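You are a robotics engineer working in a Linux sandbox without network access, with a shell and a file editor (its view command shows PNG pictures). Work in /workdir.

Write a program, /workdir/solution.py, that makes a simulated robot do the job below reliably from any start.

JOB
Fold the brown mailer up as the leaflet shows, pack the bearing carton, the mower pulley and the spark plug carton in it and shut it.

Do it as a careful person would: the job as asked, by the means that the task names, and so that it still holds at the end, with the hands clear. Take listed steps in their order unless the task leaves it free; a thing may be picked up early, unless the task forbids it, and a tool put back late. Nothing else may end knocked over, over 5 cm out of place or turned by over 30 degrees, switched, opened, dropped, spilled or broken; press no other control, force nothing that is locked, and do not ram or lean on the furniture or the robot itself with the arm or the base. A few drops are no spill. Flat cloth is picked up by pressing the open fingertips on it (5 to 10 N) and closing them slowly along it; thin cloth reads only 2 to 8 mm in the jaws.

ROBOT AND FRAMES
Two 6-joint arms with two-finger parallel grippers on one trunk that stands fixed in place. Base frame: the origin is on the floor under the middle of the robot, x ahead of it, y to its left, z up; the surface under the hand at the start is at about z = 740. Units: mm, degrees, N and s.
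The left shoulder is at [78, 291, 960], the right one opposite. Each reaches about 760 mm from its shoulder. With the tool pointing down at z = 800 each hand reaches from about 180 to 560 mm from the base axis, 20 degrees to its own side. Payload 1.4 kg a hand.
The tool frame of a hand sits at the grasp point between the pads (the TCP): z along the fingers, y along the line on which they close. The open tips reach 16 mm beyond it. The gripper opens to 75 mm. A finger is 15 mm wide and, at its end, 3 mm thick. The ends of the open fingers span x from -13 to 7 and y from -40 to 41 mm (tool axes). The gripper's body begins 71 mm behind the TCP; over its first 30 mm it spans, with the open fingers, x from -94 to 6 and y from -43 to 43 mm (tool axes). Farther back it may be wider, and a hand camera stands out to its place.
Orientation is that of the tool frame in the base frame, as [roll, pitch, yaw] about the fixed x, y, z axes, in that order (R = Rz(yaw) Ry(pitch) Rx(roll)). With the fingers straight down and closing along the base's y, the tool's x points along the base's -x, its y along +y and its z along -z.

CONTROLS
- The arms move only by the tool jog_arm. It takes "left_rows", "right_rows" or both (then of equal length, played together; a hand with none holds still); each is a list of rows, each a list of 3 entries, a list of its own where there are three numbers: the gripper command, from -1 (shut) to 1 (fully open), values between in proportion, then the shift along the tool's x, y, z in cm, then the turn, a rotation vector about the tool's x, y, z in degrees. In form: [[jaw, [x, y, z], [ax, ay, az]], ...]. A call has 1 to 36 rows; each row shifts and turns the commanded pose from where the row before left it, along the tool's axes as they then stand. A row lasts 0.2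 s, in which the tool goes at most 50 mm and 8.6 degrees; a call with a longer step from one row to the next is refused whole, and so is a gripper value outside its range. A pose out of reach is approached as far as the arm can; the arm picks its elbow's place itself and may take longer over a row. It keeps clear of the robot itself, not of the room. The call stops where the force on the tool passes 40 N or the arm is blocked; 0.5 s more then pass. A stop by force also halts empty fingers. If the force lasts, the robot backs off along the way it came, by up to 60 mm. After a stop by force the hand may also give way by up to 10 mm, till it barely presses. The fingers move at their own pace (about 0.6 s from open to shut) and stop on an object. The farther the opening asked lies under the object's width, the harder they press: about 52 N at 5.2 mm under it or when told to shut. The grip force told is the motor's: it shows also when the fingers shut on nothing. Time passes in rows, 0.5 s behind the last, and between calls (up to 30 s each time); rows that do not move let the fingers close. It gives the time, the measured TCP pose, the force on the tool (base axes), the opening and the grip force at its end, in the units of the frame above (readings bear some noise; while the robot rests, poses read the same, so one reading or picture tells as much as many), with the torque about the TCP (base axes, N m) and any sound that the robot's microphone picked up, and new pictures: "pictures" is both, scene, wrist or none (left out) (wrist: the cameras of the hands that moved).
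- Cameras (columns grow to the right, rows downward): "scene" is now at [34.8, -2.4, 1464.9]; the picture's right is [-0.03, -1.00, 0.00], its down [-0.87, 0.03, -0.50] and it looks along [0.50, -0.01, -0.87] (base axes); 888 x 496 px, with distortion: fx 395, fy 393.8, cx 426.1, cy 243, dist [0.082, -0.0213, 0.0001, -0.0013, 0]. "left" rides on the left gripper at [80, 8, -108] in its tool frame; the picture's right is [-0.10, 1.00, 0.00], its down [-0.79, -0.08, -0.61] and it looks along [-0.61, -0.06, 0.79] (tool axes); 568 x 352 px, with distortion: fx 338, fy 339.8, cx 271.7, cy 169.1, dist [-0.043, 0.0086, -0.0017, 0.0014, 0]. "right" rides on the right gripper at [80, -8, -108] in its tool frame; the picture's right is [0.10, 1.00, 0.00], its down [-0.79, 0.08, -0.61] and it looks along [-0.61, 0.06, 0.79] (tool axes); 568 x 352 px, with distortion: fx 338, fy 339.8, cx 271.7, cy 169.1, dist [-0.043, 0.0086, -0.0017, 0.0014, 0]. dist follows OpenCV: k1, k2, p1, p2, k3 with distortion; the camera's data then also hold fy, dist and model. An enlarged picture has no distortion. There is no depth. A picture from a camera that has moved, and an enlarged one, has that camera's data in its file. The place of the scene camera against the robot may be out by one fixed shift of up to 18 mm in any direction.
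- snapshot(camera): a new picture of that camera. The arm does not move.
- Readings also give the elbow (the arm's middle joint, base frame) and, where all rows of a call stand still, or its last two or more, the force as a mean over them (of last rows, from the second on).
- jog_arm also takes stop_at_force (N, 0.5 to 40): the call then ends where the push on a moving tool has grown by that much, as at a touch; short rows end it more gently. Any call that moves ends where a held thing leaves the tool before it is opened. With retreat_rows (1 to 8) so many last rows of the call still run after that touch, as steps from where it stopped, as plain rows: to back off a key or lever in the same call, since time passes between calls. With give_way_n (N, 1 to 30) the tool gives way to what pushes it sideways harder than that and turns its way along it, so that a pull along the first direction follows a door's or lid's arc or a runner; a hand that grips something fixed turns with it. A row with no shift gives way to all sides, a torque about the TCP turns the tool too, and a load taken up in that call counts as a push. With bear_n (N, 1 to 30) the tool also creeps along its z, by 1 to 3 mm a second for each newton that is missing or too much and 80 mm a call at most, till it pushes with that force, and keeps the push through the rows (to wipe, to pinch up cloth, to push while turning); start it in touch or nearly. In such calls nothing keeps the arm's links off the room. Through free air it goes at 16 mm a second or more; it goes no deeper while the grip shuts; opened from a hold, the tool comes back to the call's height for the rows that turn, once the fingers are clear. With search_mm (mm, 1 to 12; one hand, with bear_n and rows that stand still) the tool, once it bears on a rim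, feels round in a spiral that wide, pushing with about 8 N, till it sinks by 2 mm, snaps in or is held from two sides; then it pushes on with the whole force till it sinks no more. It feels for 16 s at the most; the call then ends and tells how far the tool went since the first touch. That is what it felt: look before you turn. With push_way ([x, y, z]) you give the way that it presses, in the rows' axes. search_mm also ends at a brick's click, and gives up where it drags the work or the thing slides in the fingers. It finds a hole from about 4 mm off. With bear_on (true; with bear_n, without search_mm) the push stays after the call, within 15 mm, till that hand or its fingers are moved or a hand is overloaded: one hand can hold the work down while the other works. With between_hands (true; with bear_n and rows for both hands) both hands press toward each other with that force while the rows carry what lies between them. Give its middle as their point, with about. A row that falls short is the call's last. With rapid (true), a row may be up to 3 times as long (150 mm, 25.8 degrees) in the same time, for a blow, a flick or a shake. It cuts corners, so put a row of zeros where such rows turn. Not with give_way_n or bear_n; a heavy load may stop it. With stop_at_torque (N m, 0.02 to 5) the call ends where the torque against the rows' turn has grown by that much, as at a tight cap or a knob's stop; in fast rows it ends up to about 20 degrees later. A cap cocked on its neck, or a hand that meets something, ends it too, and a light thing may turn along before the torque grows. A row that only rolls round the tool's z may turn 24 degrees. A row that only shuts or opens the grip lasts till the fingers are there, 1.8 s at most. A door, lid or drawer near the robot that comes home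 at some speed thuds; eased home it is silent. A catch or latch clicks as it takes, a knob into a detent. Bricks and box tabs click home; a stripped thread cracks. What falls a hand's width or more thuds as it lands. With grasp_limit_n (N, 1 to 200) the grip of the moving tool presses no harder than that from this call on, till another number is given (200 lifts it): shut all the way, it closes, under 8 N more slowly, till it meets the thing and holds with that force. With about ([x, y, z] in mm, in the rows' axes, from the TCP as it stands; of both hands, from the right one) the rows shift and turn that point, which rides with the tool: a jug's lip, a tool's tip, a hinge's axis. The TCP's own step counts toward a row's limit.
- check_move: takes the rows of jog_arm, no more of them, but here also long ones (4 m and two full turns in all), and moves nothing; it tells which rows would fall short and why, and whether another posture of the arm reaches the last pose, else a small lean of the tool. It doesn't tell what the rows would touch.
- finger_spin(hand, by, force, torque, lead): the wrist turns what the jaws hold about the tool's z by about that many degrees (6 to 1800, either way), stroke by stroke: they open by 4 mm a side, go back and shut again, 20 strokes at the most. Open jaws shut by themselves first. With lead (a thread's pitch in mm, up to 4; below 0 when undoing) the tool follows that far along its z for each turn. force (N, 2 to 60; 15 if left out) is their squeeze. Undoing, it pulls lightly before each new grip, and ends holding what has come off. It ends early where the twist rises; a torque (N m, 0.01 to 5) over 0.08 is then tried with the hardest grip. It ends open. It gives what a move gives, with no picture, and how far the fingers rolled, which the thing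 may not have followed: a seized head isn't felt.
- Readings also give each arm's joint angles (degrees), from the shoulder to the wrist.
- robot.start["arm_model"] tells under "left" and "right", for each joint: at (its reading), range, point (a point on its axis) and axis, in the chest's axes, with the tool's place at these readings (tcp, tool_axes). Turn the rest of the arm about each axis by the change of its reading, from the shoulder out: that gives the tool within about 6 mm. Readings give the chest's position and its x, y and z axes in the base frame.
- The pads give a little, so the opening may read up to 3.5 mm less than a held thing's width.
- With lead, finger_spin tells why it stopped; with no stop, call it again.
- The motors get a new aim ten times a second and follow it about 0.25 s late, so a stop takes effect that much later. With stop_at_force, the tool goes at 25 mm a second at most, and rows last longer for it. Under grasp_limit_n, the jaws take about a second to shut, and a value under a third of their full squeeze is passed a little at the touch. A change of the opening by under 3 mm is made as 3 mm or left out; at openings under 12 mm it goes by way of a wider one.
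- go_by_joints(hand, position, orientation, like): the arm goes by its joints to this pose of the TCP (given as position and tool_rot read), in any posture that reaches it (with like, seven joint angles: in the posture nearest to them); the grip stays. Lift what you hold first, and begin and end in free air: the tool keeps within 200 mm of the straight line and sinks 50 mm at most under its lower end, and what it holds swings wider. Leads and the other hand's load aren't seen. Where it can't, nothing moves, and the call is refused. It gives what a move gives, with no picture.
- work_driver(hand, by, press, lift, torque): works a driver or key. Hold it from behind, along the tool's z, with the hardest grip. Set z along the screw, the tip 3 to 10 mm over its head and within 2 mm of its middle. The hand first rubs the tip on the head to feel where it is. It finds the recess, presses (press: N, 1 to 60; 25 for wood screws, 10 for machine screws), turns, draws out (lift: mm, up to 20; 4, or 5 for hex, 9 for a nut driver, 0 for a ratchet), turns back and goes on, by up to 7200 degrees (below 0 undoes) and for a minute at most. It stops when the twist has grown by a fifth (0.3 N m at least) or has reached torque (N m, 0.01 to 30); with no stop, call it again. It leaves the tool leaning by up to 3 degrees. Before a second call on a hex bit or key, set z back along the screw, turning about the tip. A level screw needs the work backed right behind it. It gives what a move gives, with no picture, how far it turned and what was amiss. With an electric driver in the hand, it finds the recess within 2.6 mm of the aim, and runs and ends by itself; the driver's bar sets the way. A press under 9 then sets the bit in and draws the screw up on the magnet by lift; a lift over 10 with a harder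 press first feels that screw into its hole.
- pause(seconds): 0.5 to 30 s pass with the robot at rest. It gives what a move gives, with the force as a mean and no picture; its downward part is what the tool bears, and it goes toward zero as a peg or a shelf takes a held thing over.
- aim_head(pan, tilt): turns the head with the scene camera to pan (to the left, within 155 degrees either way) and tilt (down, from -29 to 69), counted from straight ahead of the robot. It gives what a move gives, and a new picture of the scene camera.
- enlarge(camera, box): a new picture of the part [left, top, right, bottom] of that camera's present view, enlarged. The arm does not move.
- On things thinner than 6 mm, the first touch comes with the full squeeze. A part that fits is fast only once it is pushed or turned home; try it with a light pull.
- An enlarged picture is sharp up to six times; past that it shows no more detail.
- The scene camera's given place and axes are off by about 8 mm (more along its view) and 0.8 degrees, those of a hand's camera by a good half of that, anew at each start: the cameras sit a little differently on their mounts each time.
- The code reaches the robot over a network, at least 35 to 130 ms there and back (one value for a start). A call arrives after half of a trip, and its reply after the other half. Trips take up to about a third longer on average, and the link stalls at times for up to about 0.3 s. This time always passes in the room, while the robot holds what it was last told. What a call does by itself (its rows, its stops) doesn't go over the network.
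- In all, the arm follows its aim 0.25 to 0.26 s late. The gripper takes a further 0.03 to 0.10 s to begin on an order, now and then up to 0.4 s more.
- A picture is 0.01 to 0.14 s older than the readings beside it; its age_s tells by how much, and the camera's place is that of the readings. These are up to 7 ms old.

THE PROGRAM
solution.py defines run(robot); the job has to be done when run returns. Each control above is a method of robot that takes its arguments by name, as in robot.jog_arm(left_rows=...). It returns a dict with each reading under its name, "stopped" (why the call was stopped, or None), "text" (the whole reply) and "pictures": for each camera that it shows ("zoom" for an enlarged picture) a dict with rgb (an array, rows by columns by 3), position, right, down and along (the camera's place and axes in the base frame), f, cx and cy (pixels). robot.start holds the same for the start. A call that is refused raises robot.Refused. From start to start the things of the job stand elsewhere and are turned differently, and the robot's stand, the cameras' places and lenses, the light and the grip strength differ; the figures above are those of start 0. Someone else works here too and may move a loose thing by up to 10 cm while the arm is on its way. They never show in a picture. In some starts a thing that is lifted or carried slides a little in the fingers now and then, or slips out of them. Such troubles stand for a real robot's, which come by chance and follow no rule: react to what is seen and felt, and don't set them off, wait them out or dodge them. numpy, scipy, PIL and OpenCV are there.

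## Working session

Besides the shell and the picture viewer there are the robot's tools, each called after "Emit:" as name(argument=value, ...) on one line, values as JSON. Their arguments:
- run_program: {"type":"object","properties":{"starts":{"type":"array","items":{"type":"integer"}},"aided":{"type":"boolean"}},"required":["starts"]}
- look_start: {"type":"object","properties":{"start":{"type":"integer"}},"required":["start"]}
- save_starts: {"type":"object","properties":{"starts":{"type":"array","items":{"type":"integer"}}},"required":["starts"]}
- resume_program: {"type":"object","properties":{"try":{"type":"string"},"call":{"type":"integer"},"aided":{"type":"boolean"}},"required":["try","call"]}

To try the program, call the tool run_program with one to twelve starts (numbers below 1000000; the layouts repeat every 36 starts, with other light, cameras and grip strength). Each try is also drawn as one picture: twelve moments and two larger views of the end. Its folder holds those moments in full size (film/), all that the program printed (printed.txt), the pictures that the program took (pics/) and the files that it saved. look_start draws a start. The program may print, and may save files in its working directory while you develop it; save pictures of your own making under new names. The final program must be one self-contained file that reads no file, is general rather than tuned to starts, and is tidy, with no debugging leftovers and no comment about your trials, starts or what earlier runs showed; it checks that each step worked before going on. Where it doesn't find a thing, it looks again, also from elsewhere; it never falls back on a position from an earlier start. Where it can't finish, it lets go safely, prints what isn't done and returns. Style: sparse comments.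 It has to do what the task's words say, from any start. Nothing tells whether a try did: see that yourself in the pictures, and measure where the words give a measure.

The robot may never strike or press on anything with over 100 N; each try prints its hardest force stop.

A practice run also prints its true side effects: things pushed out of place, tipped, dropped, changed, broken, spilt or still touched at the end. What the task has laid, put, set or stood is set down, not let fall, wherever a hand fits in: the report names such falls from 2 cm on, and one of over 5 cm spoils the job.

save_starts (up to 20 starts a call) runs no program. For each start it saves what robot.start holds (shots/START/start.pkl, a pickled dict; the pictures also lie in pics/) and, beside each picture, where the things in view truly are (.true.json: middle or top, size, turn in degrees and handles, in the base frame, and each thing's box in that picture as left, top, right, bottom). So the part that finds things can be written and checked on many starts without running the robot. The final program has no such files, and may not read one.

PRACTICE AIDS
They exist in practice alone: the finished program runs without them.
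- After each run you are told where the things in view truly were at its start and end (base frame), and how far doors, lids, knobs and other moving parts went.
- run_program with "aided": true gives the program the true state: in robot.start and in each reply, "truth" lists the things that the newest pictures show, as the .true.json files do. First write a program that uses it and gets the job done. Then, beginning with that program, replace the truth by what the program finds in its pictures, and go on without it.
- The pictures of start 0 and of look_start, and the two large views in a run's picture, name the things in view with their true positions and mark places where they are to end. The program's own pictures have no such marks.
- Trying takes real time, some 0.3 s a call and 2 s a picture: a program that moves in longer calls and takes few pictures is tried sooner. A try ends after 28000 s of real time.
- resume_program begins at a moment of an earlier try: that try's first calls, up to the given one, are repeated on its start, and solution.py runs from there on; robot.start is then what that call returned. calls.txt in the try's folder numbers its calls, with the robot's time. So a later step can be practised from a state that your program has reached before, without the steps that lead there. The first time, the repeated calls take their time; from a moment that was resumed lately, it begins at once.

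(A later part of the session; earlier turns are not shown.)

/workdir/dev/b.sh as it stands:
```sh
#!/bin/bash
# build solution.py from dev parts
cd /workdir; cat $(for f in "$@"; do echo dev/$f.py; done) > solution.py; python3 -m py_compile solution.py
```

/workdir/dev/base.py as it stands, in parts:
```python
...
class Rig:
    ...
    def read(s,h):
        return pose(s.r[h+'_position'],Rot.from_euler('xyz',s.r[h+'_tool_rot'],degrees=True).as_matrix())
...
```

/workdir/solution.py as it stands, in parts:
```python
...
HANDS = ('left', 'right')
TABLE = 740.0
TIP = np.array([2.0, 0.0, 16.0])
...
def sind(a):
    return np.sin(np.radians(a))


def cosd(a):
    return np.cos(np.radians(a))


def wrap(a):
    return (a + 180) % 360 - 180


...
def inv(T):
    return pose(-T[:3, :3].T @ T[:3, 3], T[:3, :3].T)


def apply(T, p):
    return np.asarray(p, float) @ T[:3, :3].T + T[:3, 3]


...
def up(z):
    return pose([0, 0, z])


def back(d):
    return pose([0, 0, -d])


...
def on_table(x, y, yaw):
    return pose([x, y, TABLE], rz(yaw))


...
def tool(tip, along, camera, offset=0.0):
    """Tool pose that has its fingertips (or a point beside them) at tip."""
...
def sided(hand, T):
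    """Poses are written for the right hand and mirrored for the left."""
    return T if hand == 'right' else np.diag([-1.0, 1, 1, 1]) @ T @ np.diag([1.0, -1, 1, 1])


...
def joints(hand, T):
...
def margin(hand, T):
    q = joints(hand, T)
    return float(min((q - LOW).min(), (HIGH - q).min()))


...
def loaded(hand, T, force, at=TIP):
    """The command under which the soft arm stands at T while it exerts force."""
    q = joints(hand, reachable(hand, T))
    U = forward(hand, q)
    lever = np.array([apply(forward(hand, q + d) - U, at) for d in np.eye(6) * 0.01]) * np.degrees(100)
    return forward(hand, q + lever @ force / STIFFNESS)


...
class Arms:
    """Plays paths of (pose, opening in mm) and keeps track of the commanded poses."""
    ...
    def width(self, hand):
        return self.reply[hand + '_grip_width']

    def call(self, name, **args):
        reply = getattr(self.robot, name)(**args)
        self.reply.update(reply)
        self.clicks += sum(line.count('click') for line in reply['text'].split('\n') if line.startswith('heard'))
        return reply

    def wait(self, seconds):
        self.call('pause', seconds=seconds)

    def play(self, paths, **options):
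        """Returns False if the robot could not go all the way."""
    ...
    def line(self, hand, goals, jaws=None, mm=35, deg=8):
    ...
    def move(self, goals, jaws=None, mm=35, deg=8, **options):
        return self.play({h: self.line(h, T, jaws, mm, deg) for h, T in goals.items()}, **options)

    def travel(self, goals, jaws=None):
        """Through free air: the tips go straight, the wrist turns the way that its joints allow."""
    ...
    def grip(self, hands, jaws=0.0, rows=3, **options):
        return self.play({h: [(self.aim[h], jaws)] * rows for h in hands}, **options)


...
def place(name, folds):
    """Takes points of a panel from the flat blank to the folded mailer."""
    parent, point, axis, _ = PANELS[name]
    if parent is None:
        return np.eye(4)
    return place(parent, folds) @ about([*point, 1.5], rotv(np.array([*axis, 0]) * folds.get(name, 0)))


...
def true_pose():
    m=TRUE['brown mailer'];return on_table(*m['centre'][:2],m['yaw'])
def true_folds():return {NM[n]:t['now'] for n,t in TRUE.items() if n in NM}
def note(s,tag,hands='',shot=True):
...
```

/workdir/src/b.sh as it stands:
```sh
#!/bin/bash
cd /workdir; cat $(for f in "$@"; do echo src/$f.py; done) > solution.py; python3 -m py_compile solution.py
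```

View /workdir/pics/m.png

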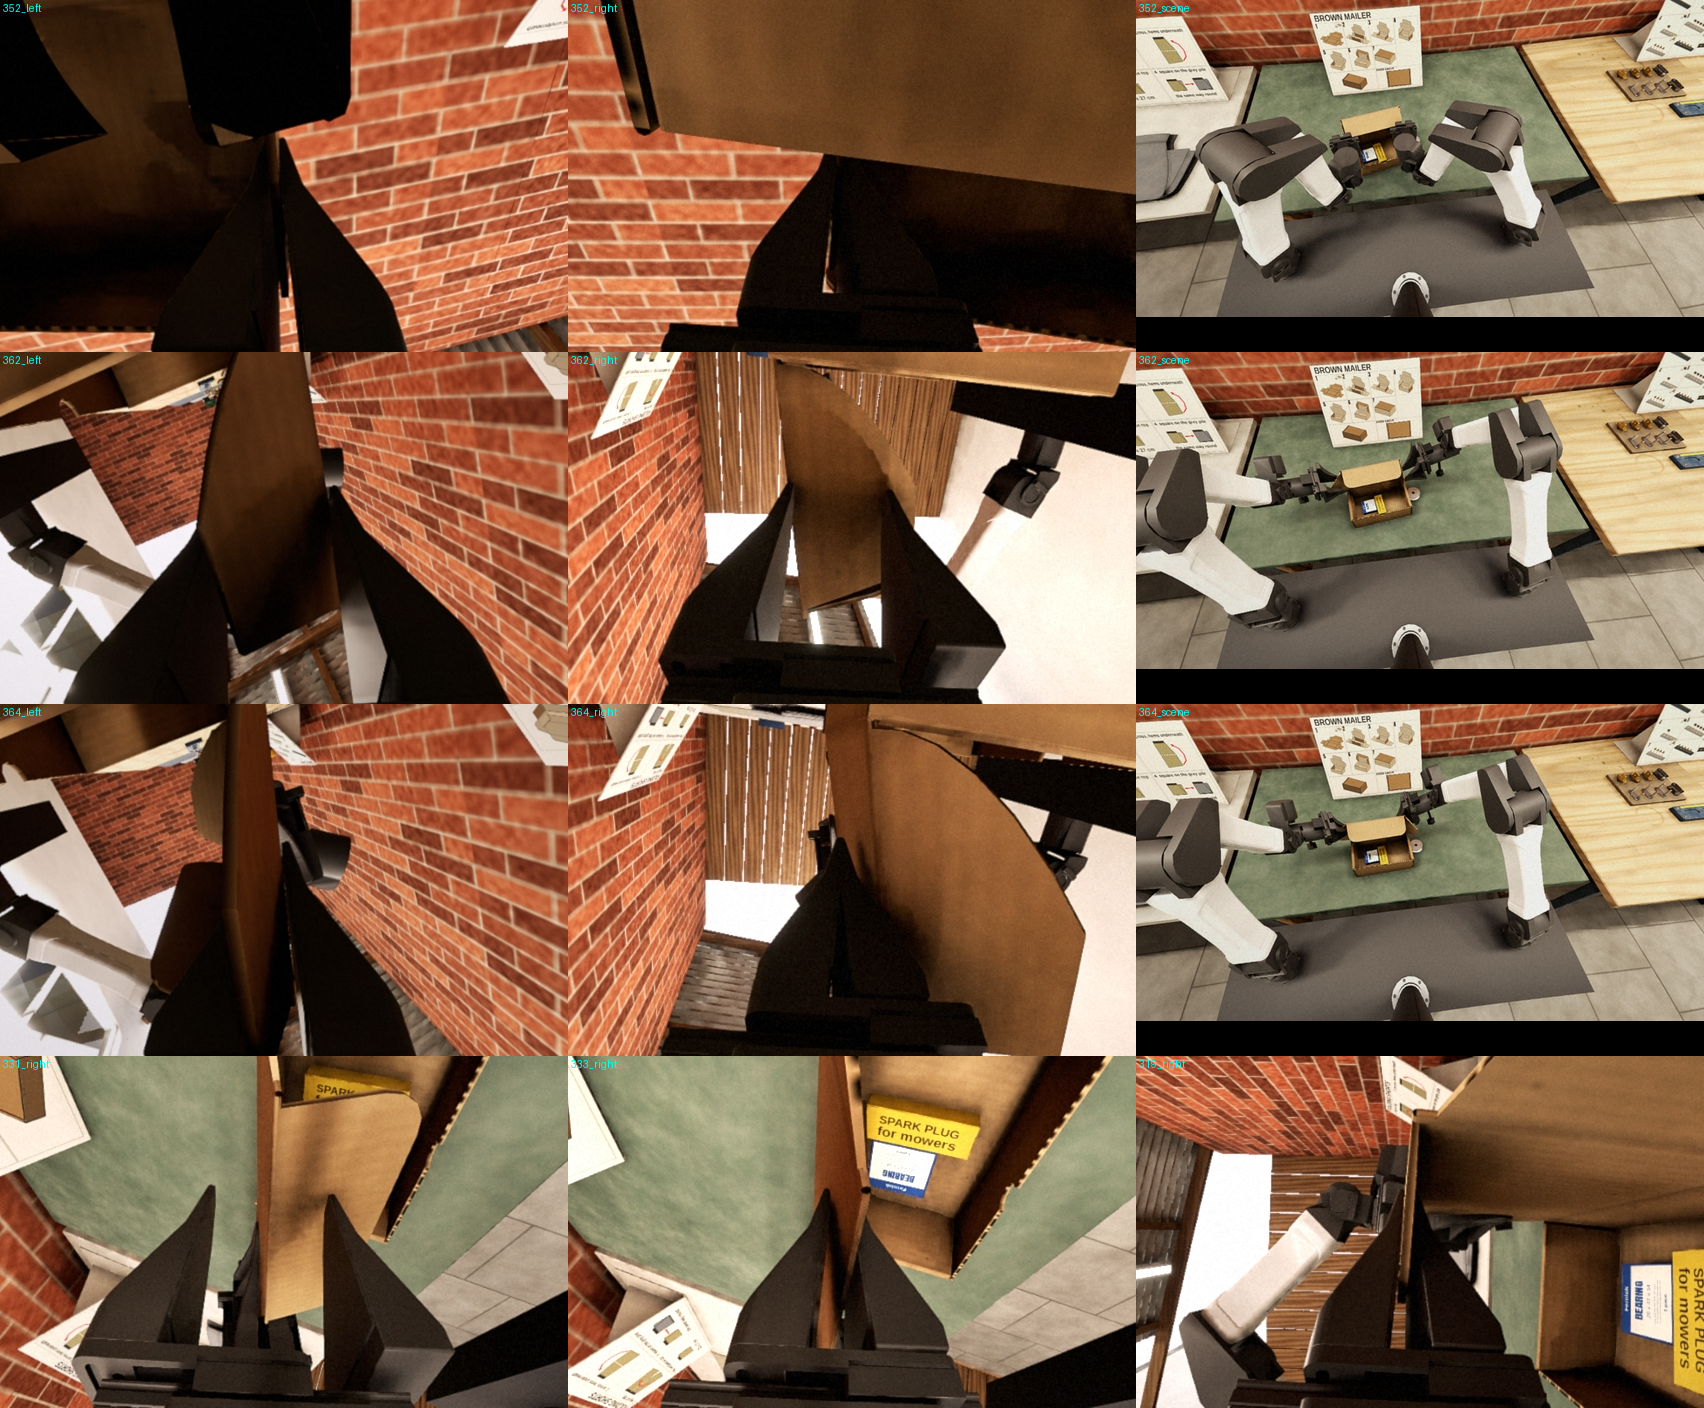

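```bash
cd /workdir && cat dev/e7.py dev/ops.py dev/e14.py dev/e15.py
```

```text
def up(z):return pose([0,0,z])
def regrip(g,h,Ts):
    shut(g,[h],-.7);g.go(**{h:Ts});shut(g,[h],n=4)
def carry(g,M,W,T):
    g.go(**{h:[lerp(M,W,t)@side(h,T) for t in np.linspace(0,1,12)] for h in SIDES},mm=15);st2(g,W,'moved');return W
def wall_up(g,s):
    f1,f2,f3,t1,p3,pm,x1,x2=(0,26,40,42,55,137,410,430) if s>0 else (10,55,102,38,35,142,345,400)
    M=mframe(g)
    lift_pair(g,M,105,62.5,s*93);M=mframe(g)
    v=s*104
    both(g,M,[R([190,v,30],40)],jaw=1)
    both(g,M,[R([185,v,5],40),R([152,v,5],40),EG(s,0,40,f1,-37.5)],mm=8)
    P=[(EG(s,0,40,f1,-37.5*c),2*c-1) for c in (.85,.7,.55,.4,.25,.15)]+[(EG(s,0,40,f1),-.7)]
    g.play({h:[(M@side(h,T),j) for T,j in P] for h in SIDES});at2(g,M,EG(s,0,40,f1))
    shut(g,SIDES,n=4);st2(g,M,'pinch')
    both(g,M,[EG(s,a,40,f1) for a in np.linspace(5,t1,9)])
    for h in SIDES:regrip(g,h,[M@side(h,EG(s,t1,40,f)) for f in np.linspace(f1,f2,9)])
    st2(g,M,'regrip')
    W=lambda a:up(np.interp(a,[45,70,105,130,150],[0,14,14,0,-6]))@EG(s,a,np.interp(a,[45,70,90,100,140],[40,22,2,-4,-10]),f2)
    both(g,M,[W(a) for a in np.arange(t1+5,85,5)]+[W(85)])
    M=carry(g,M,pose([x1,0,740],rz(-90)),W(85))
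    both(g,M,[W(a) for a in np.linspace(90,152,14)],pictures='both');st2(g,M,'top')
    g.call('pause',seconds=30)
    both(g,M,[W(a) for a in np.linspace(148,90,13)]);st2(g,M,'90')
    M=carry(g,M,pose([x2,0,740],rz(-90)),W(90))
    both(g,M,[up(14*(s>0))@EG(s,90,a,f2) for a in np.linspace(5,p3,8)])
    for h in SIDES:regrip(g,h,[M@side(h,up(14*(s>0))@EG(s,90,p3,f)) for f in np.linspace(f2,f3,9)])
    both(g,M,[EG(s,91,p3,f3)],mm=8);st2(g,M,'regrip')
    for h in ('right','left'):
        E=lambda a:M@side(h,EG(s,91,a,f3))
        g.go(**{h:[E(a) for a in np.linspace(p3,pm,18)]},pictures='both');st2(g,M,'ear')
        g.call('pause',seconds=30)
        g.go(**{h:[E(a) for a in np.linspace(pm,84,10)]});shut(g,[h],-.3)
        g.go(**{h:[E(84)@pose([0,0,-55]),up(50)@E(84)@pose([0,0,-55])]},mm=15);st2(g,M,'free')
        H=lambda w:M@side(h,tl([190,0,w],lean(30,15),[0,-1,0]))
        if h=='right':g.go(right=[H(120),H(25)],jaw=-1);settle(g,{h:H(25)});hold(g,h,H(3),10)
    unhold(g,'right',M@tl([190,0,3],lean(30,15),[0,-1,0]))
    both(g,M,[R([240,-20,130],25,15)],jaw=1,pictures='both');at2(g,M,R([240,-20,130],25,15));report(g,'end')
def run(robot):
    g=Rig(robot)
    wall_up(g,1);wall_up(g,-1)
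def lean(t,f=0):return [-sind(t)*cosd(f),sind(f),-cosd(t)*cosd(f)]
R=lambda p,t=12,f=0:tl(p,lean(t,f),[0,-1,0],-37.5)
def both(g,M,Ts,**k):g.go(left=[M@mir(T) for T in Ts],right=[M@T for T in Ts],**k)
def edge_cmd(a,r,N,Ft=1.5):
    F=np.array([-N*cosd(a)-Ft*sind(a),-N*sind(a)+Ft*cosd(a)])/[.27,.45]
    return r*cosd(a)+F[0],r*sind(a)+F[1]+3
def lift_pair(g,M,c,r,v,N=8,t=12,f=0,top=60):
    e=c+r
    def P(a):
        x,w=edge_cmd(a,r,N);return R([c+x,v,w],t,f)
    both(g,M,[R([e+15,v,70],t,f),R([e+15,v,20],t,f)],jaw=1);at2(g,M,R([e+15,v,20],t,f))
    both(g,M,[R([e+12,v,-4],t,f),R([e-N/.27,v,-4],t,f)]+[P(a) for a in range(0,top+1,5)],mm=7);report(g,'up')
    both(g,M,[R([c+r*cosd(top-5)+8,v,r*sind(top-5)-5],t,f),R([e+15,v,45],t,f),R([e+15,v,60],t,f)],mm=10);report(g,'pair')
def drag(g,M,W):
    P=lambda w:tl([80,0,w],lean(20,10),[0,-1,0])
    both(g,M,[P(80),P(25)],jaw=-1);both(g,M,[P(-8)],mm=8)
    q=np.r_[TIP,1];tips=lambda:np.array([(g.read(h)@q)[:2] for h in SIDES]);a=tips()
    D=W@inv(M);goal=a@D[:2,:2].T+D[:2,3]
    g.go(left=W@mir(P(-8)),right=W@P(-8),mm=12,deg=3)
    e=goal-tips();print('drag err',e.ravel())
    g.go(left=pose([*e[0],0])@g.cmd['left'],right=pose([*e[1],0])@g.cmd['right'],mm=6);print('drag err',(goal-tips()).ravel())
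    g.go(**{h:[pose([*(g.read(h)[:2,3]-g.cmd[h][:2,3]),z])@g.cmd[h] for z in (12,70)] for h in SIDES},mm=15);report(g,'dragged')
def hold(g,h,T,n=14):
    g.go(**{h:[pose([0,0,12])@T,pose([0,0,-3])@T]},mm=7,jaw=-1)
    U=g.read(h);U=pose([0,0,U[2,3]-T[2,3]])@T
    g.go(**{h:loaded(h,U,[0,0,-n],TIP)},mm=8,deg=2)
def unhold(g,h,T):
    g.go(**{h:[T,pose([0,0,60])@T]},mm=15,deg=3)
def grip(g,h,T,side,k0=1,k1=0,**k):
    g.play({h:[(T@pose([0,side*37.5*c,0]),2*c-1) for c in list(np.linspace(k0,k1,6)[1:])+[k1]*2]},**k)
def EG(s,th,ph,f,y=0,u=139,h=38):
    n='bear' if s>0 else 'fear';ang={'back' if s>0 else 'front':th,n+'R':ph}
    return place(n+'R',ang)@tl([u,s*(66.5+h),1.5],[-cosd(f),-s*sind(f),0],[s*sind(f),-cosd(f),0],y)
def side(h,T):return T if h=='right' else mir(T)
def st2(g,M,tag,shot=True):
    q=np.r_[TIP,1];o=''
    for h in SIDES:
        T=g.read(h);C=g.cmd[h];o+=' %s e%s r%s w%.0f'%(h[0],(M[:3,:3].T@((T-C)@q)[:3]).round(),(M[:3,:3].T@rvec(T[:3,:3]@C[:3,:3].T)).round(),g.r[h+'_grip_width'])
    report(g,tag+o.replace('.','').replace('  ',' ')+' |',shot)
def settle(g,want,n=2,gain=.8):
    for _ in range(n):
        P={}
        for h,T in want.items():
            U=g.read(h);C=g.cmd[h];dp=T[:3,3]-U[:3,3];dr=rvec(T[:3,:3]@U[:3,:3].T)
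            if np.linalg.norm(dp)>1.5 or np.linalg.norm(dr)>1.2:P[h]=pose(C[:3,3]+gain*dp,rotv(gain*dr)@C[:3,:3])
        if not P:break
        g.go(**P)
    g.cmd.update(want)
def shut(g,hs,jaw=-1,n=3,**k):g.play({h:[(g.cmd[h],jaw)]*n for h in hs},**k)
def at2(g,M,T):settle(g,{h:M@side(h,T) for h in SIDES})
def ang(g,M=None):
    T=truth(g);M=mframe(g) if M is None else M;A={}
    nm={'front wall':'front','back wall':'back','lid':'lid','tuck flap':'tuck'}
    for s,S in(('left','L'),('right','R')):nm.update({s+' front ear':'fear'+S,s+' back ear':'bear'+S,s+' lid wing':'wing'+S,s+' outer wall':'outer'+S,s+' wall top':'top'+S,s+' inner wall':'inner'+S})
    return {nm[n]:t['now'] for n,t in T.items() if n in nm and 'now' in t}
def up(z):return pose([0,0,z])
def Q(u,w,t,o=0,v=0,f=25):return tl([u,v,w],lean(t,f),[0,-1,0],-o/2)
def J(k):return k/37.5-1
def grab_ears(g,o,M):
    H=lambda u,w,v=0:M@side(o,Q(u,w,0,0,v,27))
    g.go(**{o:[H(112,120),H(112,75)]},jaw=J(50));settle(g,{o:H(112,75)})
    g.go(**{o:H(110,30)},mm=12)
    g.play({o:[(H(u,30),J(k)) for u,k in np.linspace((110,50),(105,12),5)]+[(H(105,30),-1)]*6},grasp_limit_n=7);st(g,M,'light',o,shot=True)
    g.go(**{o:loaded(o,H(105,9),[0,0,-8],TIP)},mm=4,pictures='both');st(g,M,'slid',o)
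    shut(g,[o],n=4,grasp_limit_n=200);st(g,M,'firm',o,shot=True)
    return (inv(M)@g.read(o)@np.r_[TIP,1])[2]
def roll(g,h,w0):
    o='left' if h=='right' else 'right';M=mframe(g);sg=-1 if h=='right' else 1
    S=lambda T:M@side(h,T)
    V=lambda fu,fw:M[:3,:3]@[-sg*fu,0,fw]
    H=mir(Q(105,w0,0,0,0,27));press=loaded(o,S(H),[0,0,-20],(inv(S(H))@S(pose([-60,0,0])))[:3,3])
    g.play({o:g.line(o,[S(about([-108,0,0],ry(-9))@H)],-1,6,2),h:g.line(h,[S(Q(285,70,58)),S(Q(275,11,58))],-1)})
    settle(g,{h:S(Q(275,11,58))});report(g,'tilt')
    g.go(**{h:S(Q(228,11,58))},mm=12,pictures='both');report(g,'under',0)
    g.go(**{o:[S(H),press]},mm=6,deg=2);st(g,M,'press',o,shot=True)
    def U(u,w,t,k,fu,fw):return loaded(h,S(Q(u,w,t,-k)),V(fu,fw),TIP+[0,-sg*k/2,0]),J(k) if k>0 else -1
    def A(a,r,k,F=2.3):return U(108.2+r*cosd(a)+3*sind(a),1.5+r*sind(a)-3*cosd(a),58,k,-F*sind(a),F*cosd(a))
    g.play({h:[A(a,122,0) for a in np.linspace(6,45,11)]},pictures='both');st(g,M,'45',h)
    g.play({h:[A(*x) for x in np.linspace((48,122,6),(90,118,68),12)]},pictures='both');st(g,M,'90',h)
    def B(q,r,F):return U(108.2-r*sind(q)+2*cosd(q),68.6+r*cosd(q)+2*sind(q),58,68,-F*cosd(q),-F*sind(q))
    g.play({h:[B(*x) for x in [(0,50,3.5),(0,50,5)]+list(np.linspace((4,50,6),(43,48,6),9))]},pictures='both');st(g,M,'top',h)
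    def K(w,t,k,fw=0,fu=6):return loaded(h,S(Q(111,w,t,k)),V(-fu,-fw),TIP+[0,sg*k/2,0]),J(k)
    g.play({h:[K(*x) for x in np.linspace((46,58,68,4),(48,28,56,6),10)]},pictures='both');st(g,M,'t28',h)
    g.play({h:[K(*x) for x in np.linspace((48,28,56,6),(46,0,44,6),10)]},pictures='both');st(g,M,'t0',h)
    g.play({h:[K(*x) for x in np.linspace((46,0,44,6,6),(20,0,42,9,4),10)]},pictures='both');st(g,M,'low',h)
    g.play({h:[K(*x) for x in np.linspace((20,0,42,9,4),(20,0,9,3,0),8)]+[(K(20,0,9,3,0)[0],-1)]*3},pictures='both');st(g,M,'shut',h)
    g.play({h:[(S(Q(118,22,0,26)),J(26))]*3});st(g,M,'open',h,shot=True)
def run(robot):
    g=Rig(robot);report(g,'start');M=mframe(g)
    roll(g,'right',grab_ears(g,'left',M))
def apex(g,h,M):
    S=lambda T:M@side(h,T);P=lambda w:S(Q(103,w,0,0,0,25))
    g.go(**{h:S(Q(122,24,0,34))},jaw=J(34));g.go(**{h:S(Q(122,95,0,34))},mm=15)
    g.go(**{h:P(85)},jaw=-1);settle(g,{h:P(85)})
    g.go(**{h:[P(68),loaded(h,P(70),[0,0,-16],TIP)]},mm=6,pictures='both');st(g,M,'apex',h)
    g.go(**{h:[P(70),P(110)]},mm=15)
def grab_wall(g,o,M):
    H=lambda w:M@side(o,Q(105,w,0,0,0,27))
    g.go(**{o:[H(110),H(85)]},jaw=J(40));settle(g,{o:H(85)})
    g.go(**{o:H(27)},mm=12);shut(g,[o],n=4);st(g,M,'wall',o,shot=True)
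    return (inv(M)@g.read(o)@np.r_[TIP,1])[2]
def item(g,name,u,M):
    g.call('snapshot',camera='scene');t=truth(g)[name];c=np.array(t['centre'][:2]);h='left' if c[1]>0 else 'right'
    wide=30 if 'spark' in name else 54
    def P(a,z):
        d=np.array([cosd(a),sind(a),0]);return tl([*c,z],d*sind(25)-[0,0,cosd(25)],-d)
    cand=[t['yaw']+k for k in((0,180) if 'spark' in name else (0,90,180,270) if 'carton' in name else range(0,360,15))]
    a=max(cand,key=lambda a:margin(h,P(a,745))-abs((a+180)%360-180)/10)
    g.go(**{h:[P(a,890),P(a,775)]},jaw=J(min(75,wide+24)));settle(g,{h:P(a,775)})
    g.go(**{h:P(a,745)},mm=8);shut(g,[h],n=6,grasp_limit_n=12)
    D=lambda w:M@Q(u,w,0,0,10,25)
    g.go(**{h:[P(a,860),D(120),D(40)]});settle(g,{h:D(40)})
    g.go(**{h:D(7)},mm=8);shut(g,[h],J(wide+8));g.go(**{h:[D(110),M@side(h,Q(220,130,15))]},mm=20,grasp_limit_n=200)
    g.call('snapshot',camera='scene');t=truth(g).get(name);print(name,t and (inv(mframe(g))@[*t['centre'],1])[:3])
def pinch(g,Ts,k=30,back=45):
    g.play({h:g.line(h,[up(30)@T@pose([0,0,-back-20]),T@pose([0,0,-back])],J(k)) for h,T in Ts.items()})
    settle(g,{h:T@pose([0,0,-back]) for h,T in Ts.items()})
    g.go(**Ts,mm=12);shut(g,list(Ts),n=4)
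def leave(g,hs,k=30,back=50):
    shut(g,hs,J(k));g.go(**{h:g.cmd[h]@pose([0,0,-back]) for h in hs},mm=15)
def flap(g):
    report(g,'flap');M=mframe(g)
    H=lambda l,F=(0,0,-4):loaded('left',M@mir(LG(l,84,45,14)),np.array(F),TIP)
    pinch(g,{'left':M@mir(LG(0,84,45,14))},30,85);st2(g,M,'L')
    g.go(left=H(-8),deg=3)
    pinch(g,{'right':M@TG(-8,0,48,1)},40,55);st2(g,M,'R')
    g.go(right=[M@TG(-8,a,48,1) for a in np.linspace(6,96,13)],pictures='both');st2(g,M,'turned')
    g.go(right=[M@TG(-8,a,48,1) for a in np.linspace(88,48,6)]);leave(g,['right'],30,60)
    g.go(left=H(22),deg=3);st2(g,M,'set')
    def P(tau,F,dz=0):
        T,k=TR(22,tau,18,1);T=M@T@pose([0,0,-dz]);n=(M@place('tuck',dict(back=BACK,lid=22,tuck=tau)))[:3,2]
        d=-(M@place('lid',dict(back=BACK,lid=22)))[:3,1]
        return loaded('right',T,F*d*max(0,sind(tau)),TIP),J(k+4*(tau<150))
    T,j=P(50,0,40);g.go(right=[up(40)@T,T],jaw=j);settle(g,{'right':T})
    g.play({'right':g.line('right',[P(50,3)[0]],j,8)+[P(a,7) for a in np.linspace(55,100,7)]},pictures='both');st2(g,M,'100')
    g.play({'right':[P(a,7) for a in np.linspace(106,175,10)]+[(P(175,0)[0],-1)]*3},pictures='both');st2(g,M,'sq')
    g.call('pause',seconds=6)
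    g.play({'right':[P(a,0) for a in np.linspace(170,90,10)]});g.go(right=[P(90,0,50)[0],M@Q(220,200,25)],mm=20)
    g.go(left=M@mir(LG(8,84,45,14)),deg=3);leave(g,['left'],30,85);report(g,'flap done')
def wings(g):
    M=mframe(g);lam=ang(g).get('lid',0)
    pinch(g,{h:M@side(h,WG(lam,0,14)) for h in SIDES},40,45);st2(g,M,'pinch')
    both(g,M,[WG(lam,a,14) for a in np.linspace(6,94,13)],pictures='both');st2(g,M,'turned')
    both(g,M,[WG(lam,a,14) for a in np.linspace(86,46,6)]);leave(g,SIDES,26,50);report(g,'set');M=mframe(g)
    def P(h,ph,F,dz=0,l=lam):
        T,k=WR(l,ph,14);T=M@side(h,T@pose([0,0,-dz]))
        return loaded(h,T,M[:3,0]*(F if h=='left' else -F)*sind(ph),TIP),J(k+4*(ph<150))
    g.play({h:g.line(h,[P(h,48,0,45)[0]],P(h,48,0)[1]) for h in SIDES});settle(g,{h:P(h,48,0,45)[0] for h in SIDES})
    g.play({h:g.line(h,[P(h,48,3)[0]],None,8)+[P(h,a,6) for a in np.linspace(55,100,7)] for h in SIDES},pictures='both');st2(g,M,'100')
    g.play({h:[P(h,a,6) for a in np.linspace(106,175,10)]+[(P(h,175,0)[0],-1)]*3 for h in SIDES},pictures='both');st2(g,M,'sq')
    g.play({h:[(loaded(h,P(h,175,0,0,l)[0],[0,0,-2.5],TIP),-1) for l in np.linspace(lam,56,12)] for h in SIDES},pictures='both');st2(g,M,'tilted')
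    g.call('pause',seconds=6)
    g.play({h:[(P(h,175,0,0,l)[0],-1) for l in np.linspace(52,36,4)]+[P(h,a,0,0,36) for a in np.linspace(170,90,10)] for h in SIDES})
    g.play({h:g.line(h,[P(h,90,0,45,36)[0],up(60)@P(h,90,0,60,36)[0]],None,15) for h in SIDES},pictures='both');report(g,'wings done')
def run(robot):
    g=Rig(robot);M=mframe(g)
    g.go(left=M@mir(Q(105,27,0,0,0,27)),mm=10);shut(g,['left'],J(30));g.go(left=[M@mir(Q(105,110,0,0,0,27)),M@mir(Q(260,130,40))],mm=20);report(g,'free');M=mframe(g)
    w0=grab_wall(g,'right',M);H=Q(105,w0,0,0,0,27);W=pose([400,-20,740],rz(-87))
    g.go(right=[up(3)@M@H,up(3)@W@H,W@H],mm=12,deg=4);report(g,'moved');M=mframe(g)
    roll(g,'left',w0);M=mframe(g);apex(g,'left',M)
    g.go(left=M@mir(Q(220,130,15)))
    M=W;W=pose([380,0,740],rz(-86))
    g.go(right=[M@H,up(5)@M@H,up(5)@W@H,W@H],mm=12,deg=4);leave(g,['right'],34,0);g.go(right=[W@Q(105,110,0,0,0,27),W@Q(220,130,15)]);report(g,'boxed')
    for n,u in(('spark plug carton',0),('bearing carton',-52),('mower pulley',52)):item(g,n,u,mframe(g))
    flap(g);wings(g)
```

```bash
cd /workdir
cat > src/j2.py <<'E'
FRONT = np.array([0.0, -1, 0])
def leaning(lean, tilt):
    return np.array([-sind(lean) * cosd(tilt), sind(tilt), -cosd(lean) * cosd(tilt)])
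def finger(u, v, w, lean=0.0, tilt=25.0, offset=0.0):
    return tool([u, v, w], leaning(lean, tilt), FRONT, offset)
HOME=on_table(380,0,-90)
def park(g,hands=HANDS,via={}):
    g.travel({h:via.get(h,[])+[HOME@sided(h,finger(265,-40,170,15,15))] for h in hands})
def look(g):
    g.call('snapshot',camera='scene');return true_pose(),true_folds()
def item(g,name,u):
    M,_=look(g);t=TRUE[name];c=np.array(t['centre'][:2]);h='left' if c[1]>0 else 'right'
    wide=30 if 'spark' in name else 54;tilt=27 if u==0 else 15
    def P(a,z):
        d=np.array([cosd(a),sind(a),0]);return tool([*c,TABLE+z],d*sind(tilt)-[0,0,cosd(tilt)],-d)
    cand=[t['yaw']+k for k in((0,180) if 'spark' in name else (0,90,180,270) if 'carton' in name else range(0,360,15))]
    a=max(cand,key=lambda a:margin(h,P(a,5))-abs(wrap(a))/10)
    g.travel({h:[P(a,130),P(a,45)]},min(75,wide+24))
    g.move({h:P(a,5)},mm=8);g.grip([h],rows=6,grasp_limit_n=12);g.note('got',h[0],0)
    def D(w,uu=u,v=-3):return M@sided(h,finger(uu,v,w,0,27) if u==0 else tool([uu,v,w],leaning(15,0),np.array([1.,0,0])))
    g.move({h:P(a,100)},mm=20);g.travel({h:[D(110,260,-25),D(110,u,-25),D(95)]});g.note('over',h[0])
    g.move({h:D(25)},mm=15);g.move({h:D(6)},mm=6);g.grip([h],wide+8);g.note('put',h[0],0);g.move({h:[D(90),D(110,u,-25)]},mm=20,grasp_limit_n=200);park(g,[h])
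    M,_=look(g);print(name,apply(inv(M),TRUE[name]['centre']))
def edgewise(name,F,u,h,f,w=1.5):
    return place(name,F)@tool([u,h,w],[-cosd(f),-sind(f),0],np.array([sind(f),-cosd(f),0]))
def endwise(name,F,u,v,f,w=1.5):
    return place(name,F)@tool([u,v,w],[-sind(f),-cosd(f),0],np.array([cosd(f),-sind(f),0]))
def pinch(g,Ts,k=30,d=45):
    g.travel({h:[up(30)@T@back(d+20),T@back(d)] for h,T in Ts.items()},k)
    g.move(Ts,mm=12);g.grip(Ts,rows=4)
def leave(g,hs,k=30,d=50):
    g.grip(hs,k);g.move({h:g.aim[h]@back(d) for h in hs},mm=15)
def forked(a,r):
    n=3+r*sind(a);k=np.interp(a,[120,145],[58,n+2]);return r*cosd(a),n-k/2,k
def tuck(g):
    M,F=look(g);F={'back':F['back'],'lid':F['lid']}
    L=lambda l:M@sided('left',edgewise('lid',{**F,'lid':l},84,178,14))
    H=lambda l:loaded('left',L(l),[0,0,-3])
    pinch(g,{'left':L(F['lid'])},30,80);g.note('L','l')
    g.move({'left':H(-8)},deg=3);N,F2=look(g)
    G=lambda a:N@endwise('tuck',{**F2,'tuck':a},40,283,48)
    g.travel({'right':[G(0)@back(90),G(0)@back(62)]},44);g.move({'right':G(0)},mm=12);g.grip(['right'],rows=4);g.note('R','lr')
    g.move({'right':[G(a) for a in np.linspace(6,104,13)]});g.note('turned','lr');g.wait(5)
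    g.move({'right':[G(a) for a in np.linspace(96,54,6)]});leave(g,['right'],30,70);park(g,['right'])
    g.move({'left':H(20)},deg=3);g.note('set','l');N,F2=look(g)
    def P(a,f,dz=0):
        x,n,k=forked(a,36);T=N@endwise('lid',F2,30,263+x,18,n)@back(dz)
        return loaded('right',T,-(N@place('lid',F2))[:3,1]*f),k
    t=F2['tuck'];T,j=P(t,0,25);g.travel({'right':[up(30)@T,T]},j);g.note('above','r')
    force=lambda a:np.interp(a,[t,95,135,170],[2,10,10,0])
    g.play({'right':g.line('right',P(t,2)[0],j,8)+[P(a,force(a)) for a in np.linspace(t,120,12)]},pictures='both');g.note('120','lr')
    g.play({'right':[P(a,force(a)) for a in np.linspace(124,175,12)]+[(P(175,0)[0],0)]*3},pictures='both');g.note('sq','lr')
    g.wait(6)
    g.play({'right':[P(a,0) for a in np.linspace(170,90,10)]});g.move({'right':P(90,0,50)[0]},mm=20);park(g,['right'])
    g.move({'left':L(6)},deg=3);leave(g,['left'],30,85);g.note('tuck done')
def wings(g):
    M,F=look(g);F={'back':F['back'],'lid':F['lid']}
    G=lambda h,a:M@sided(h,edgewise('right wing',{**F,'right wing':a},122,195,14))
    pinch(g,{h:G(h,0) for h in HANDS},40,45);g.note('pinch','lr')
    g.move({h:[G(h,a) for a in np.linspace(6,98,13)] for h in HANDS});g.note('turned','lr');g.wait(10)
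    g.move({h:[G(h,a) for a in np.linspace(90,54,6)] for h in HANDS});leave(g,HANDS,26,50);g.note('set')
def squeeze(g):
    M,F=look(g);t=min(F[h+' wing'] for h in HANDS)
    def P(h,a,f,dz=0,l=F['lid'],d=0):
        x,n,k=forked(a,35);T=M@sided(h,edgewise('lid',{**F,'lid':l},97+x,205,10,n)@back(dz))
        return loaded(h,T,M[:3,0]*(f if h=='left' else -f)+[0,0,-d]),k
    force=lambda a:np.interp(a,[t,95,135,170],[2,7.5,7.5,0])
    g.travel({h:P(h,t,0,40)[0] for h in HANDS},58);g.note('beside','lr')
    g.play({h:g.line(h,P(h,t,2)[0],None,8)+[P(h,a,force(a)) for a in np.linspace(t,120,12)] for h in HANDS},pictures='both');g.note('120','lr')
    g.play({h:[P(h,a,force(a)) for a in np.linspace(124,175,12)]+[(P(h,175,0)[0],0)]*3 for h in HANDS},pictures='both');g.note('sq','lr')
    if min(g.width(h) for h in HANDS)<4:raise Failed
    g.play({h:[(P(h,175,0,0,l,2.5)[0],0) for l in np.linspace(F['lid'],55,12)] for h in HANDS},pictures='both');g.note('tilted','lr')
    g.wait(6)
    g.play({h:[(P(h,175,0,0,l)[0],0) for l in np.linspace(51,33,4)]+[P(h,a,0,0,33) for a in np.linspace(170,90,10)] for h in HANDS})
    g.move({h:[P(h,90,0,45,33)[0],up(60)@P(h,90,0,60,33)[0]] for h in HANDS},mm=15);park(g);g.note('wings done')
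def shut(g):
    M,F=look(g);h='right'
    def A(l,f,k=34,dz=0,b=38):
        # rear fingertip on the lid, 28 mm from the ridge
        T=M@place('lid',{**F,'lid':l})@tool([0,263-28,0],[0,-cosd(b),sind(b)],np.array([1.,0,0]),k/2)
        return loaded(h,T@back(dz),[0,0,-f],TIP+[0,k/2,0]),k
    l=F['lid'];g.travel({h:[up(50)@A(l,0,34,45)[0],A(l,0,34,35)[0]]},34);g.note('ridge','r')
    g.play({h:g.line(h,A(l,2)[0],None,8)+[A(a,5) for a in np.linspace(l,55,8)]},pictures='both');g.note('55','r')
    for a in(62,68,74):g.play({h:[A(a-3,5,31),A(a,5,31)]},pictures='both');g.note(str(a),'r')
    g.play({h:[A(a,6,k,0,b) for a,k,b in np.linspace((75,34,42),(84,60,85),8)]},pictures='both');g.note('84','r')
    g.play({h:[A(a,f,60,0,b) for a,f,b in np.linspace((85,6,85),(90,14,90),6)]},pictures='both');g.note('pressed','r')
    g.move({h:[A(90,0,60,0,90)[0],A(90,0,60,70,90)[0]]},mm=10);park(g,[h]);g.wait(3);g.note('end')
def run(robot):
    g=Arms(robot);park(g);g.note('start')
    for n,u in(('spark plug carton',0),('bearing carton',56),('mower pulley',56)):item(g,n,u)
    tuck(g);wings(g);squeeze(g);shut(g)
E
src/b.sh core card dbg j2 && python3 - <<'E'
import sys;sys.path.insert(0,'/workdir')
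from solution import *
M=HOME;F={'back':90,'lid':30}
for l,k,b in((30,34,38),(55,34,38),(74,31,38),(84,60,85),(90,60,90)):
    T=M@place('lid',{**F,'lid':l})@tool([0,263-28,0],[0,-cosd(b),sind(b)],np.array([1.,0,0]),k/2)
    print(l,joints('right',T),[apply(inv(M)@T,TIP+[0,s*k/2,0]) for s in(1,-1)],apply(place('lid',{**F,'lid':l}),[0,263,1.5]))
for h in HANDS:
  for l in(5,55):
    print(h,l,joints(h,M@sided(h,edgewise('lid',{**F,'lid':l},62,205,10,3))))
  print(joints(h,M@sided(h,tool([56,-3,6],leaning(15,0),np.array([1.,0,0])))))
E
```

```text
30 [ 42.  69.  14. 103.  85. -48.] [array([  0.,  17., 157.]), array([  0.,  51., 152.])] [  0.   2. 181.]
55 [ 52.  36.  79.  54. 103. -39.] [array([  0., -16., 128.]), array([  0.,  16., 138.])] [  0. -40. 143.]
74 [ 61.  30. 103.  27. 121. -35.] [array([  0., -31.,  98.]), array([  0.,  -6., 116.])] [  0. -58. 104.]
84 [ 47.  51.  65.  65.  89. -43.] [array([  0., -35.,  80.]), array([ 0., 25., 79.])] [  0. -63.  82.]
90 [ 48.  50.  68.  62.  90. -42.] [array([  0., -35.,  70.]), array([ 0., 25., 70.])] [  0. -63.  68.]
left 5 [ 10.  30. 121. -18.  15. -47.]
left 55 [ 14.  40. 151. -86.  23. -69.]
[ 37.  40. 102.  29.  78. -52.]
right 5 [ 10.  30. 121. -18.  15. -47.]
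right 55 [ 14.  40. 151. -86.  23. -69.]
[ 37.  40. 102.  29.  78. -52.]
```

```bash
cd /workdir && python3 - <<'E'
s=open('src/j2.py').read()
s=s.replace("tool([0,263-28,0],[0,-cosd(b),sind(b)],np.array([1.,0,0]),k/2)","tool([0,263-28,0],[-.3,-cosd(b),sind(b)],np.array([1.,0,0]),-k/2)").replace("[0,0,-f],TIP+[0,k/2,0]),k","[0,0,-f],TIP-[0,k/2,0]),k")
s=s.replace("        # rear fingertip","        b=min(b,l+2)\n        # rear fingertip")
open('src/j2.py','w').write(s)
E
src/b.sh core card dbg j2 && python3 - <<'E'
import sys;sys.path.insert(0,'/workdir')
from solution import *
M=HOME;F={'back':90,'lid':30}
for l,k,b in((30,34,32),(55,34,38),(74,31,38),(84,60,85),(90,60,90)):
    T=M@place('lid',{**F,'lid':l})@tool([0,263-28,0],[-.3,-cosd(b),sind(b)],np.array([1.,0,0]),-k/2)
    print(l,joints('right',T),[apply(inv(M)@T,TIP+[0,s*k/2,0]) for s in(1,-1)],apply(place('lid',{**F,'lid':l}),[0,263,1.5]))
E
```

```text
30 [ 42.  36.  72.  63.  76. -47.] [array([  0., -17., 158.]), array([  0.,  17., 157.])] [  0.   2. 181.]
55 [ 51.  20. 106.  30.  92. -42.] [array([ -0., -49., 118.]), array([ -0., -16., 128.])] [  0. -40. 143.]
74 [ 60.  19. 127.   0. 110. -41.] [array([  0., -56.,  79.]), array([  0., -31.,  98.])] [  0. -58. 104.]
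84 [ 48.  29. 101.  38.  78. -40.] [array([  0., -95.,  81.]), array([  0., -35.,  80.])] [  0. -63.  82.]
90 [ 49.  29. 103.  35.  79. -40.] [array([  0., -95.,  70.]), array([  0., -35.,  70.])] [  0. -63.  68.]
```

Emit:
resume_program(try="runs/045_start7", call=216, aided=true)

```text
start 7: the program ran to its end; ended at 809 s after 148 calls; force stops 0; side effects: none; picture: runs/047_start7/film.png
truly, at the start (base frame, mm): brown mailer middle [367.0, -46.0, 741.0], turned -90.0 degrees; bearing carton middle [418.0, 270.0, 748.0], turned 34.0 degrees; brown mailer inside top [371.0, -46.0, 743.0], turned -90.0 degrees; mower pulley middle [452.0, -342.0, 748.0], turned -23.0 degrees; spark plug carton middle [492.0, 403.0, 749.0], turned -170.0 degrees; brown mailer left inner wall middle [368.0, 169.0, 741.0], turned to 0.0 degrees (shut 90.0, open 0.0); brown mailer right front ear middle [268.0, -180.0, 741.0], turned to -0.0 degrees (shut 90.0, open 0.0); brown mailer right outer wall middle [367.0, -188.0, 741.0], turned to 0.0 degrees (shut 90.0, open 0.0); brown mailer front wall middle [268.0, -45.0, 741.0], turned to 0.0 degrees (shut 90.0, open 0.0); brown mailer left wall top middle [368.0, 133.0, 741.0], turned to 0.0 degrees (shut 90.0, open 0.0); brown mailer right wall top middle [366.0, -225.0, 741.0], turned to 0.0 degrees (shut 90.0, open 0.0); brown mailer left outer wall middle [368.0, 96.0, 741.0], turned to 0.0 degrees (shut 90.0, open 0.0); brown mailer left front ear middle [269.0, 90.0, 741.0], turned to -0.0 degrees (shut 90.0, open 0.0); brown mailer right inner wall middle [366.0, -261.0, 741.0], turned to 0.0 degrees (shut 90.0, open 0.0); brown mailer right back ear middle [465.0, -181.0, 741.0], turned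 to 0.0 degrees (shut 90.0, open 0.0); brown mailer back wall middle [467.0, -46.0, 741.0], turned to -0.0 degrees (shut 90.0, open 0.0)
truly, at the end (base frame, mm): brown mailer middle [376.0, -63.0, 741.0], turned -94.0 degrees; bearing carton middle [377.0, -12.0, 751.0], turned -6.0 degrees; brown mailer inside top [380.0, -63.0, 743.0], turned -94.0 degrees; mower pulley middle [355.0, -121.0, 751.0], turned 63.0 degrees; spark plug carton middle [372.0, -75.0, 752.0], turned 173.0 degrees; brown mailer right lid wing middle [367.0, -154.0, 829.0], turned to 101.9 degrees (shut 90.0, open 0.0); brown mailer right wall top middle [369.0, -168.0, 809.0], turned to 83.3 degrees (shut 90.0, open 0.0); brown mailer right outer wall middle [369.0, -171.0, 775.0], turned to 89.6 degrees (shut 90.0, open 0.0); brown mailer right front ear middle [332.0, -165.0, 774.0], turned to 89.6 degrees (shut 90.0, open 0.0); brown mailer right inner wall middle [369.0, -164.0, 776.0], turned to 96.1 degrees (shut 90.0, open 0.0); brown mailer tuck flap middle [326.0, -59.0, 860.0], turned to 103.6 degrees (shut 90.0, open 0.0); brown mailer lid middle [390.0, -64.0, 848.0], turned to 51.3 degrees (shut 90.0, open 0.0); brown mailer front wall middle [309.0, -58.0, 775.0], turned to 89.4 degrees (shut 90.0, open 0.0); brown mailer left wall top middle [383.0, 42.0, 809.0], turned to 80.6 degrees (shut 90.0, open 0.0); brown mailer left lid wing middle [380.0, 28.0, 829.0], turned to 103.0 degrees (shut 90.0, open 0.0); brown mailer back wall middle [442.0, -67.0, 775.0], turned to 91.1 degrees (shut 90.0, open 0.0)
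truly, parts that move: brown mailer left inner wall turns from 90 (shut) to 0 (open) degrees: 0 at the start, 0 to 99 on the way, 98.7 at the end; brown mailer right front ear turns from 90 (shut) to 0 (open) degrees: -0 at the start, -0 to 89.6 on the way, 89.6 at the end; brown mailer right outer wall turns from 90 (shut) to 0 (open) degrees: 0 at the start, 0 to 89.6 on the way, 89.6 at the end; brown mailer front wall turns from 90 (shut) to 0 (open) degrees: 0 at the start, 0 to 89.5 on the way, 89.4 at the end; brown mailer left wall top turns from 90 (shut) to 0 (open) degrees: 0 at the start, 0 to 80.6 on the way, 80.6 at the end; brown mailer right wall top turns from 90 (shut) to 0 (open) degrees: 0 at the start, 0 to 83.3 on the way, 83.3 at the end; brown mailer left outer wall turns from 90 (shut) to 0 (open) degrees: 0 at the start, 0 to 89.7 on the way, 89.7 at the end; brown mailer left front ear turns from 90 (shut) to 0 (open) degrees: -0 at the start, -0 to 89.6 on the way, 89.6 at the end
=96 ro=90 rt=83 rw=-10
got 556 (389,-8,0 -92/0) L[-416 87 4] e[-1 -1 -1] w29 back=89
over 563 (389,-8,0 -92/0) L[0 -3 93] e[0 -0 -2] w29
put 567 (389,-8,0 -92/0) L[4 -2 8] e[4 1 2] w38
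spark plug carton [15. -1. 12.]
got 583 (389,-8,0 -92/0) L[-259 36 8] e[-0 1 3] w54
over 589 (389,-8,0 -92/0) L[-55 -4 95] e[1 -1 -0] w54
put 593 (389,-8,0 -92/0) L[-54 -1 12] e[2 2 6] w62 lid=-2
bearing carton [-47.   0.  11.]
got 609 (389,-8,0 -92/0) R[331 74 7] e[-1 -1 2] w53
over 616 (389,-8,0 -92/0) R[57 -3 94] e[1 0 -1] w53
 >> the right forearm leant on something, up to 11 N
put 621 (390,-8,2 -91/1) R[55 -1 13] e[-1 3 7] w62 lid=-6
mower pulley [63. -6. 11.]
L 636 (394,-13,0 -92/0) L[-92 67 110] e[-2 3 -3] w2 lw=3 lid=2
R 647 (390,-14,1 -93/0) L[-93 73 111] e[4 4 14] w2 R[40 84 221] e[1 1 3] w2 lid=-4 tuck=-4
turned 652 (390,-14,3 -91/2) L[-93 77 110] e[2 5 14] w2 R[42 58 213] e[1 -3 18] w2 lid=-2 tuck=92
set 672 (390,-16,0 -90/0) L[-92 52 103] e[3 2 8] w2 back=91 lw=1 lid=18 tuck=53
above 676 (390,-16,0 -90/0) R[38 5 234] e[0 0 1] w58
120 681 (391,-17,0 -90/0) L[-94 51 103] e[3 2 8] w2 R[41 14 149] e[-4 1 7] w58 lfe=90 tuck=119
sq 689 (388,-17,0 -90/0) L[-93 52 103] e[4 1 8] w2 R[40 36 152] e[11 1 -4] w8 tuck=172
tuck done 709 (390,-20,0 -90/0) lid=7 rfe=90 tuck=104
pinch 718 (390,-26,1 -87/0) L[-128 61 126] e[-3 -3 -3] w2 R[119 61 127] e[0 10 -3] w2 lw=-1 rw=3
turned 722 (385,-9,3 -87/1) L[-92 44 118] e[-12 2 -8] w2 R[96 29 125] e[-10 -3 -1] w2 lw=96 rw=96
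set 737 (384,-24,0 -86/0) lw=52 rw=56
beside 743 (384,-24,0 -86/0) L[-160 57 147] e[-2 1 0] w58 R[158 56 147] e[0 0 0] w58
120 747 (379,-24,0 -85/0) L[-68 49 145] e[-5 -2 -2] w58 R[67 53 144] e[5 3 -5] w58 lw=131 rw=129 tuck=100
 >> stopped in row 12 (left hand): the held thing left the tool
sq 757 (381,-30,0 -85/0) L[-67 58 145] e[0 -3 5] w9 R[56 59 145] e[-1 -0 5] w9 lw=172 rw=172 tuck=85
tilted 761 (381,-30,0 -85/0) L[-68 5 102] e[3 1 10] w7 R[54 6 116] e[-4 2 19] w8 lid=54 tuck=83
wings done 781 (393,-62,0 -91/0) lw=103 lid=25 rw=102 tuck=85
ridge 786 (393,-62,0 -91/0) R[11 9 196] e[1 -1 0] w34
55 789 (393,-62,0 -91/0) R[4 -37 115] e[-8 13 10] w34 lid=62 tuck=110
62 790 (393,-62,0 -91/0) R[4 -42 103] e[-9 13 11] w30 lid=70 tuck=115
68 792 (393,-62,0 -91/0) R[3 -46 91] e[-11 14 12] w29 lid=77
74 793 (393,-62,0 -91/0) R[3 -48 83] e[-11 14 17] w30 lid=81
84 796 (393,-62,0 -91/0) R[4 -58 80] e[-7 21 13] w60 lid=83 tuck=103
pressed 798 (393,-62,0 -91/0) R[3 -59 78] e[-24 42 37] w60
end 809 (376,-63,0 -94/0) lid=51
```

```bash
cd /workdir
python3 - <<'E'
s=open('src/j2.py').read()
s=s.replace("def D(w,uu=u,v=-3):return M@sided(h,finger(uu,v,w,0,27) if u==0 else tool([uu,v,w],leaning(15,0),np.array([1.,0,0])))",
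"def D(w,uu=u,v=4):return M@sided(h,finger(uu,v-7,w,0,27) if u==0 else tool([uu,v,w],leaning(15,9),np.array([1.,0,0])))")
s=s.replace("g.move({h:D(6)},mm=6);g.grip([h],wide+8)","g.move({h:D(8)},mm=6)\n    if u:u-=18;g.move({h:D(7,u)},mm=6)\n    g.grip([h],wide+8)")
s=s.replace("g.move({h:[D(90),D(110,u,-25)]}","g.move({h:[D(90,u),D(110,u,-25)]}")
s=s.replace("('bearing carton',56),('mower pulley',56)","('bearing carton',64),('mower pulley',64)")
s=s.replace("97+x,205,10,n","97+x,201,2,n")
open('src/j2.py','w').write(s)
E
src/b.sh core card dbg j2
```

```text
(no output)
```

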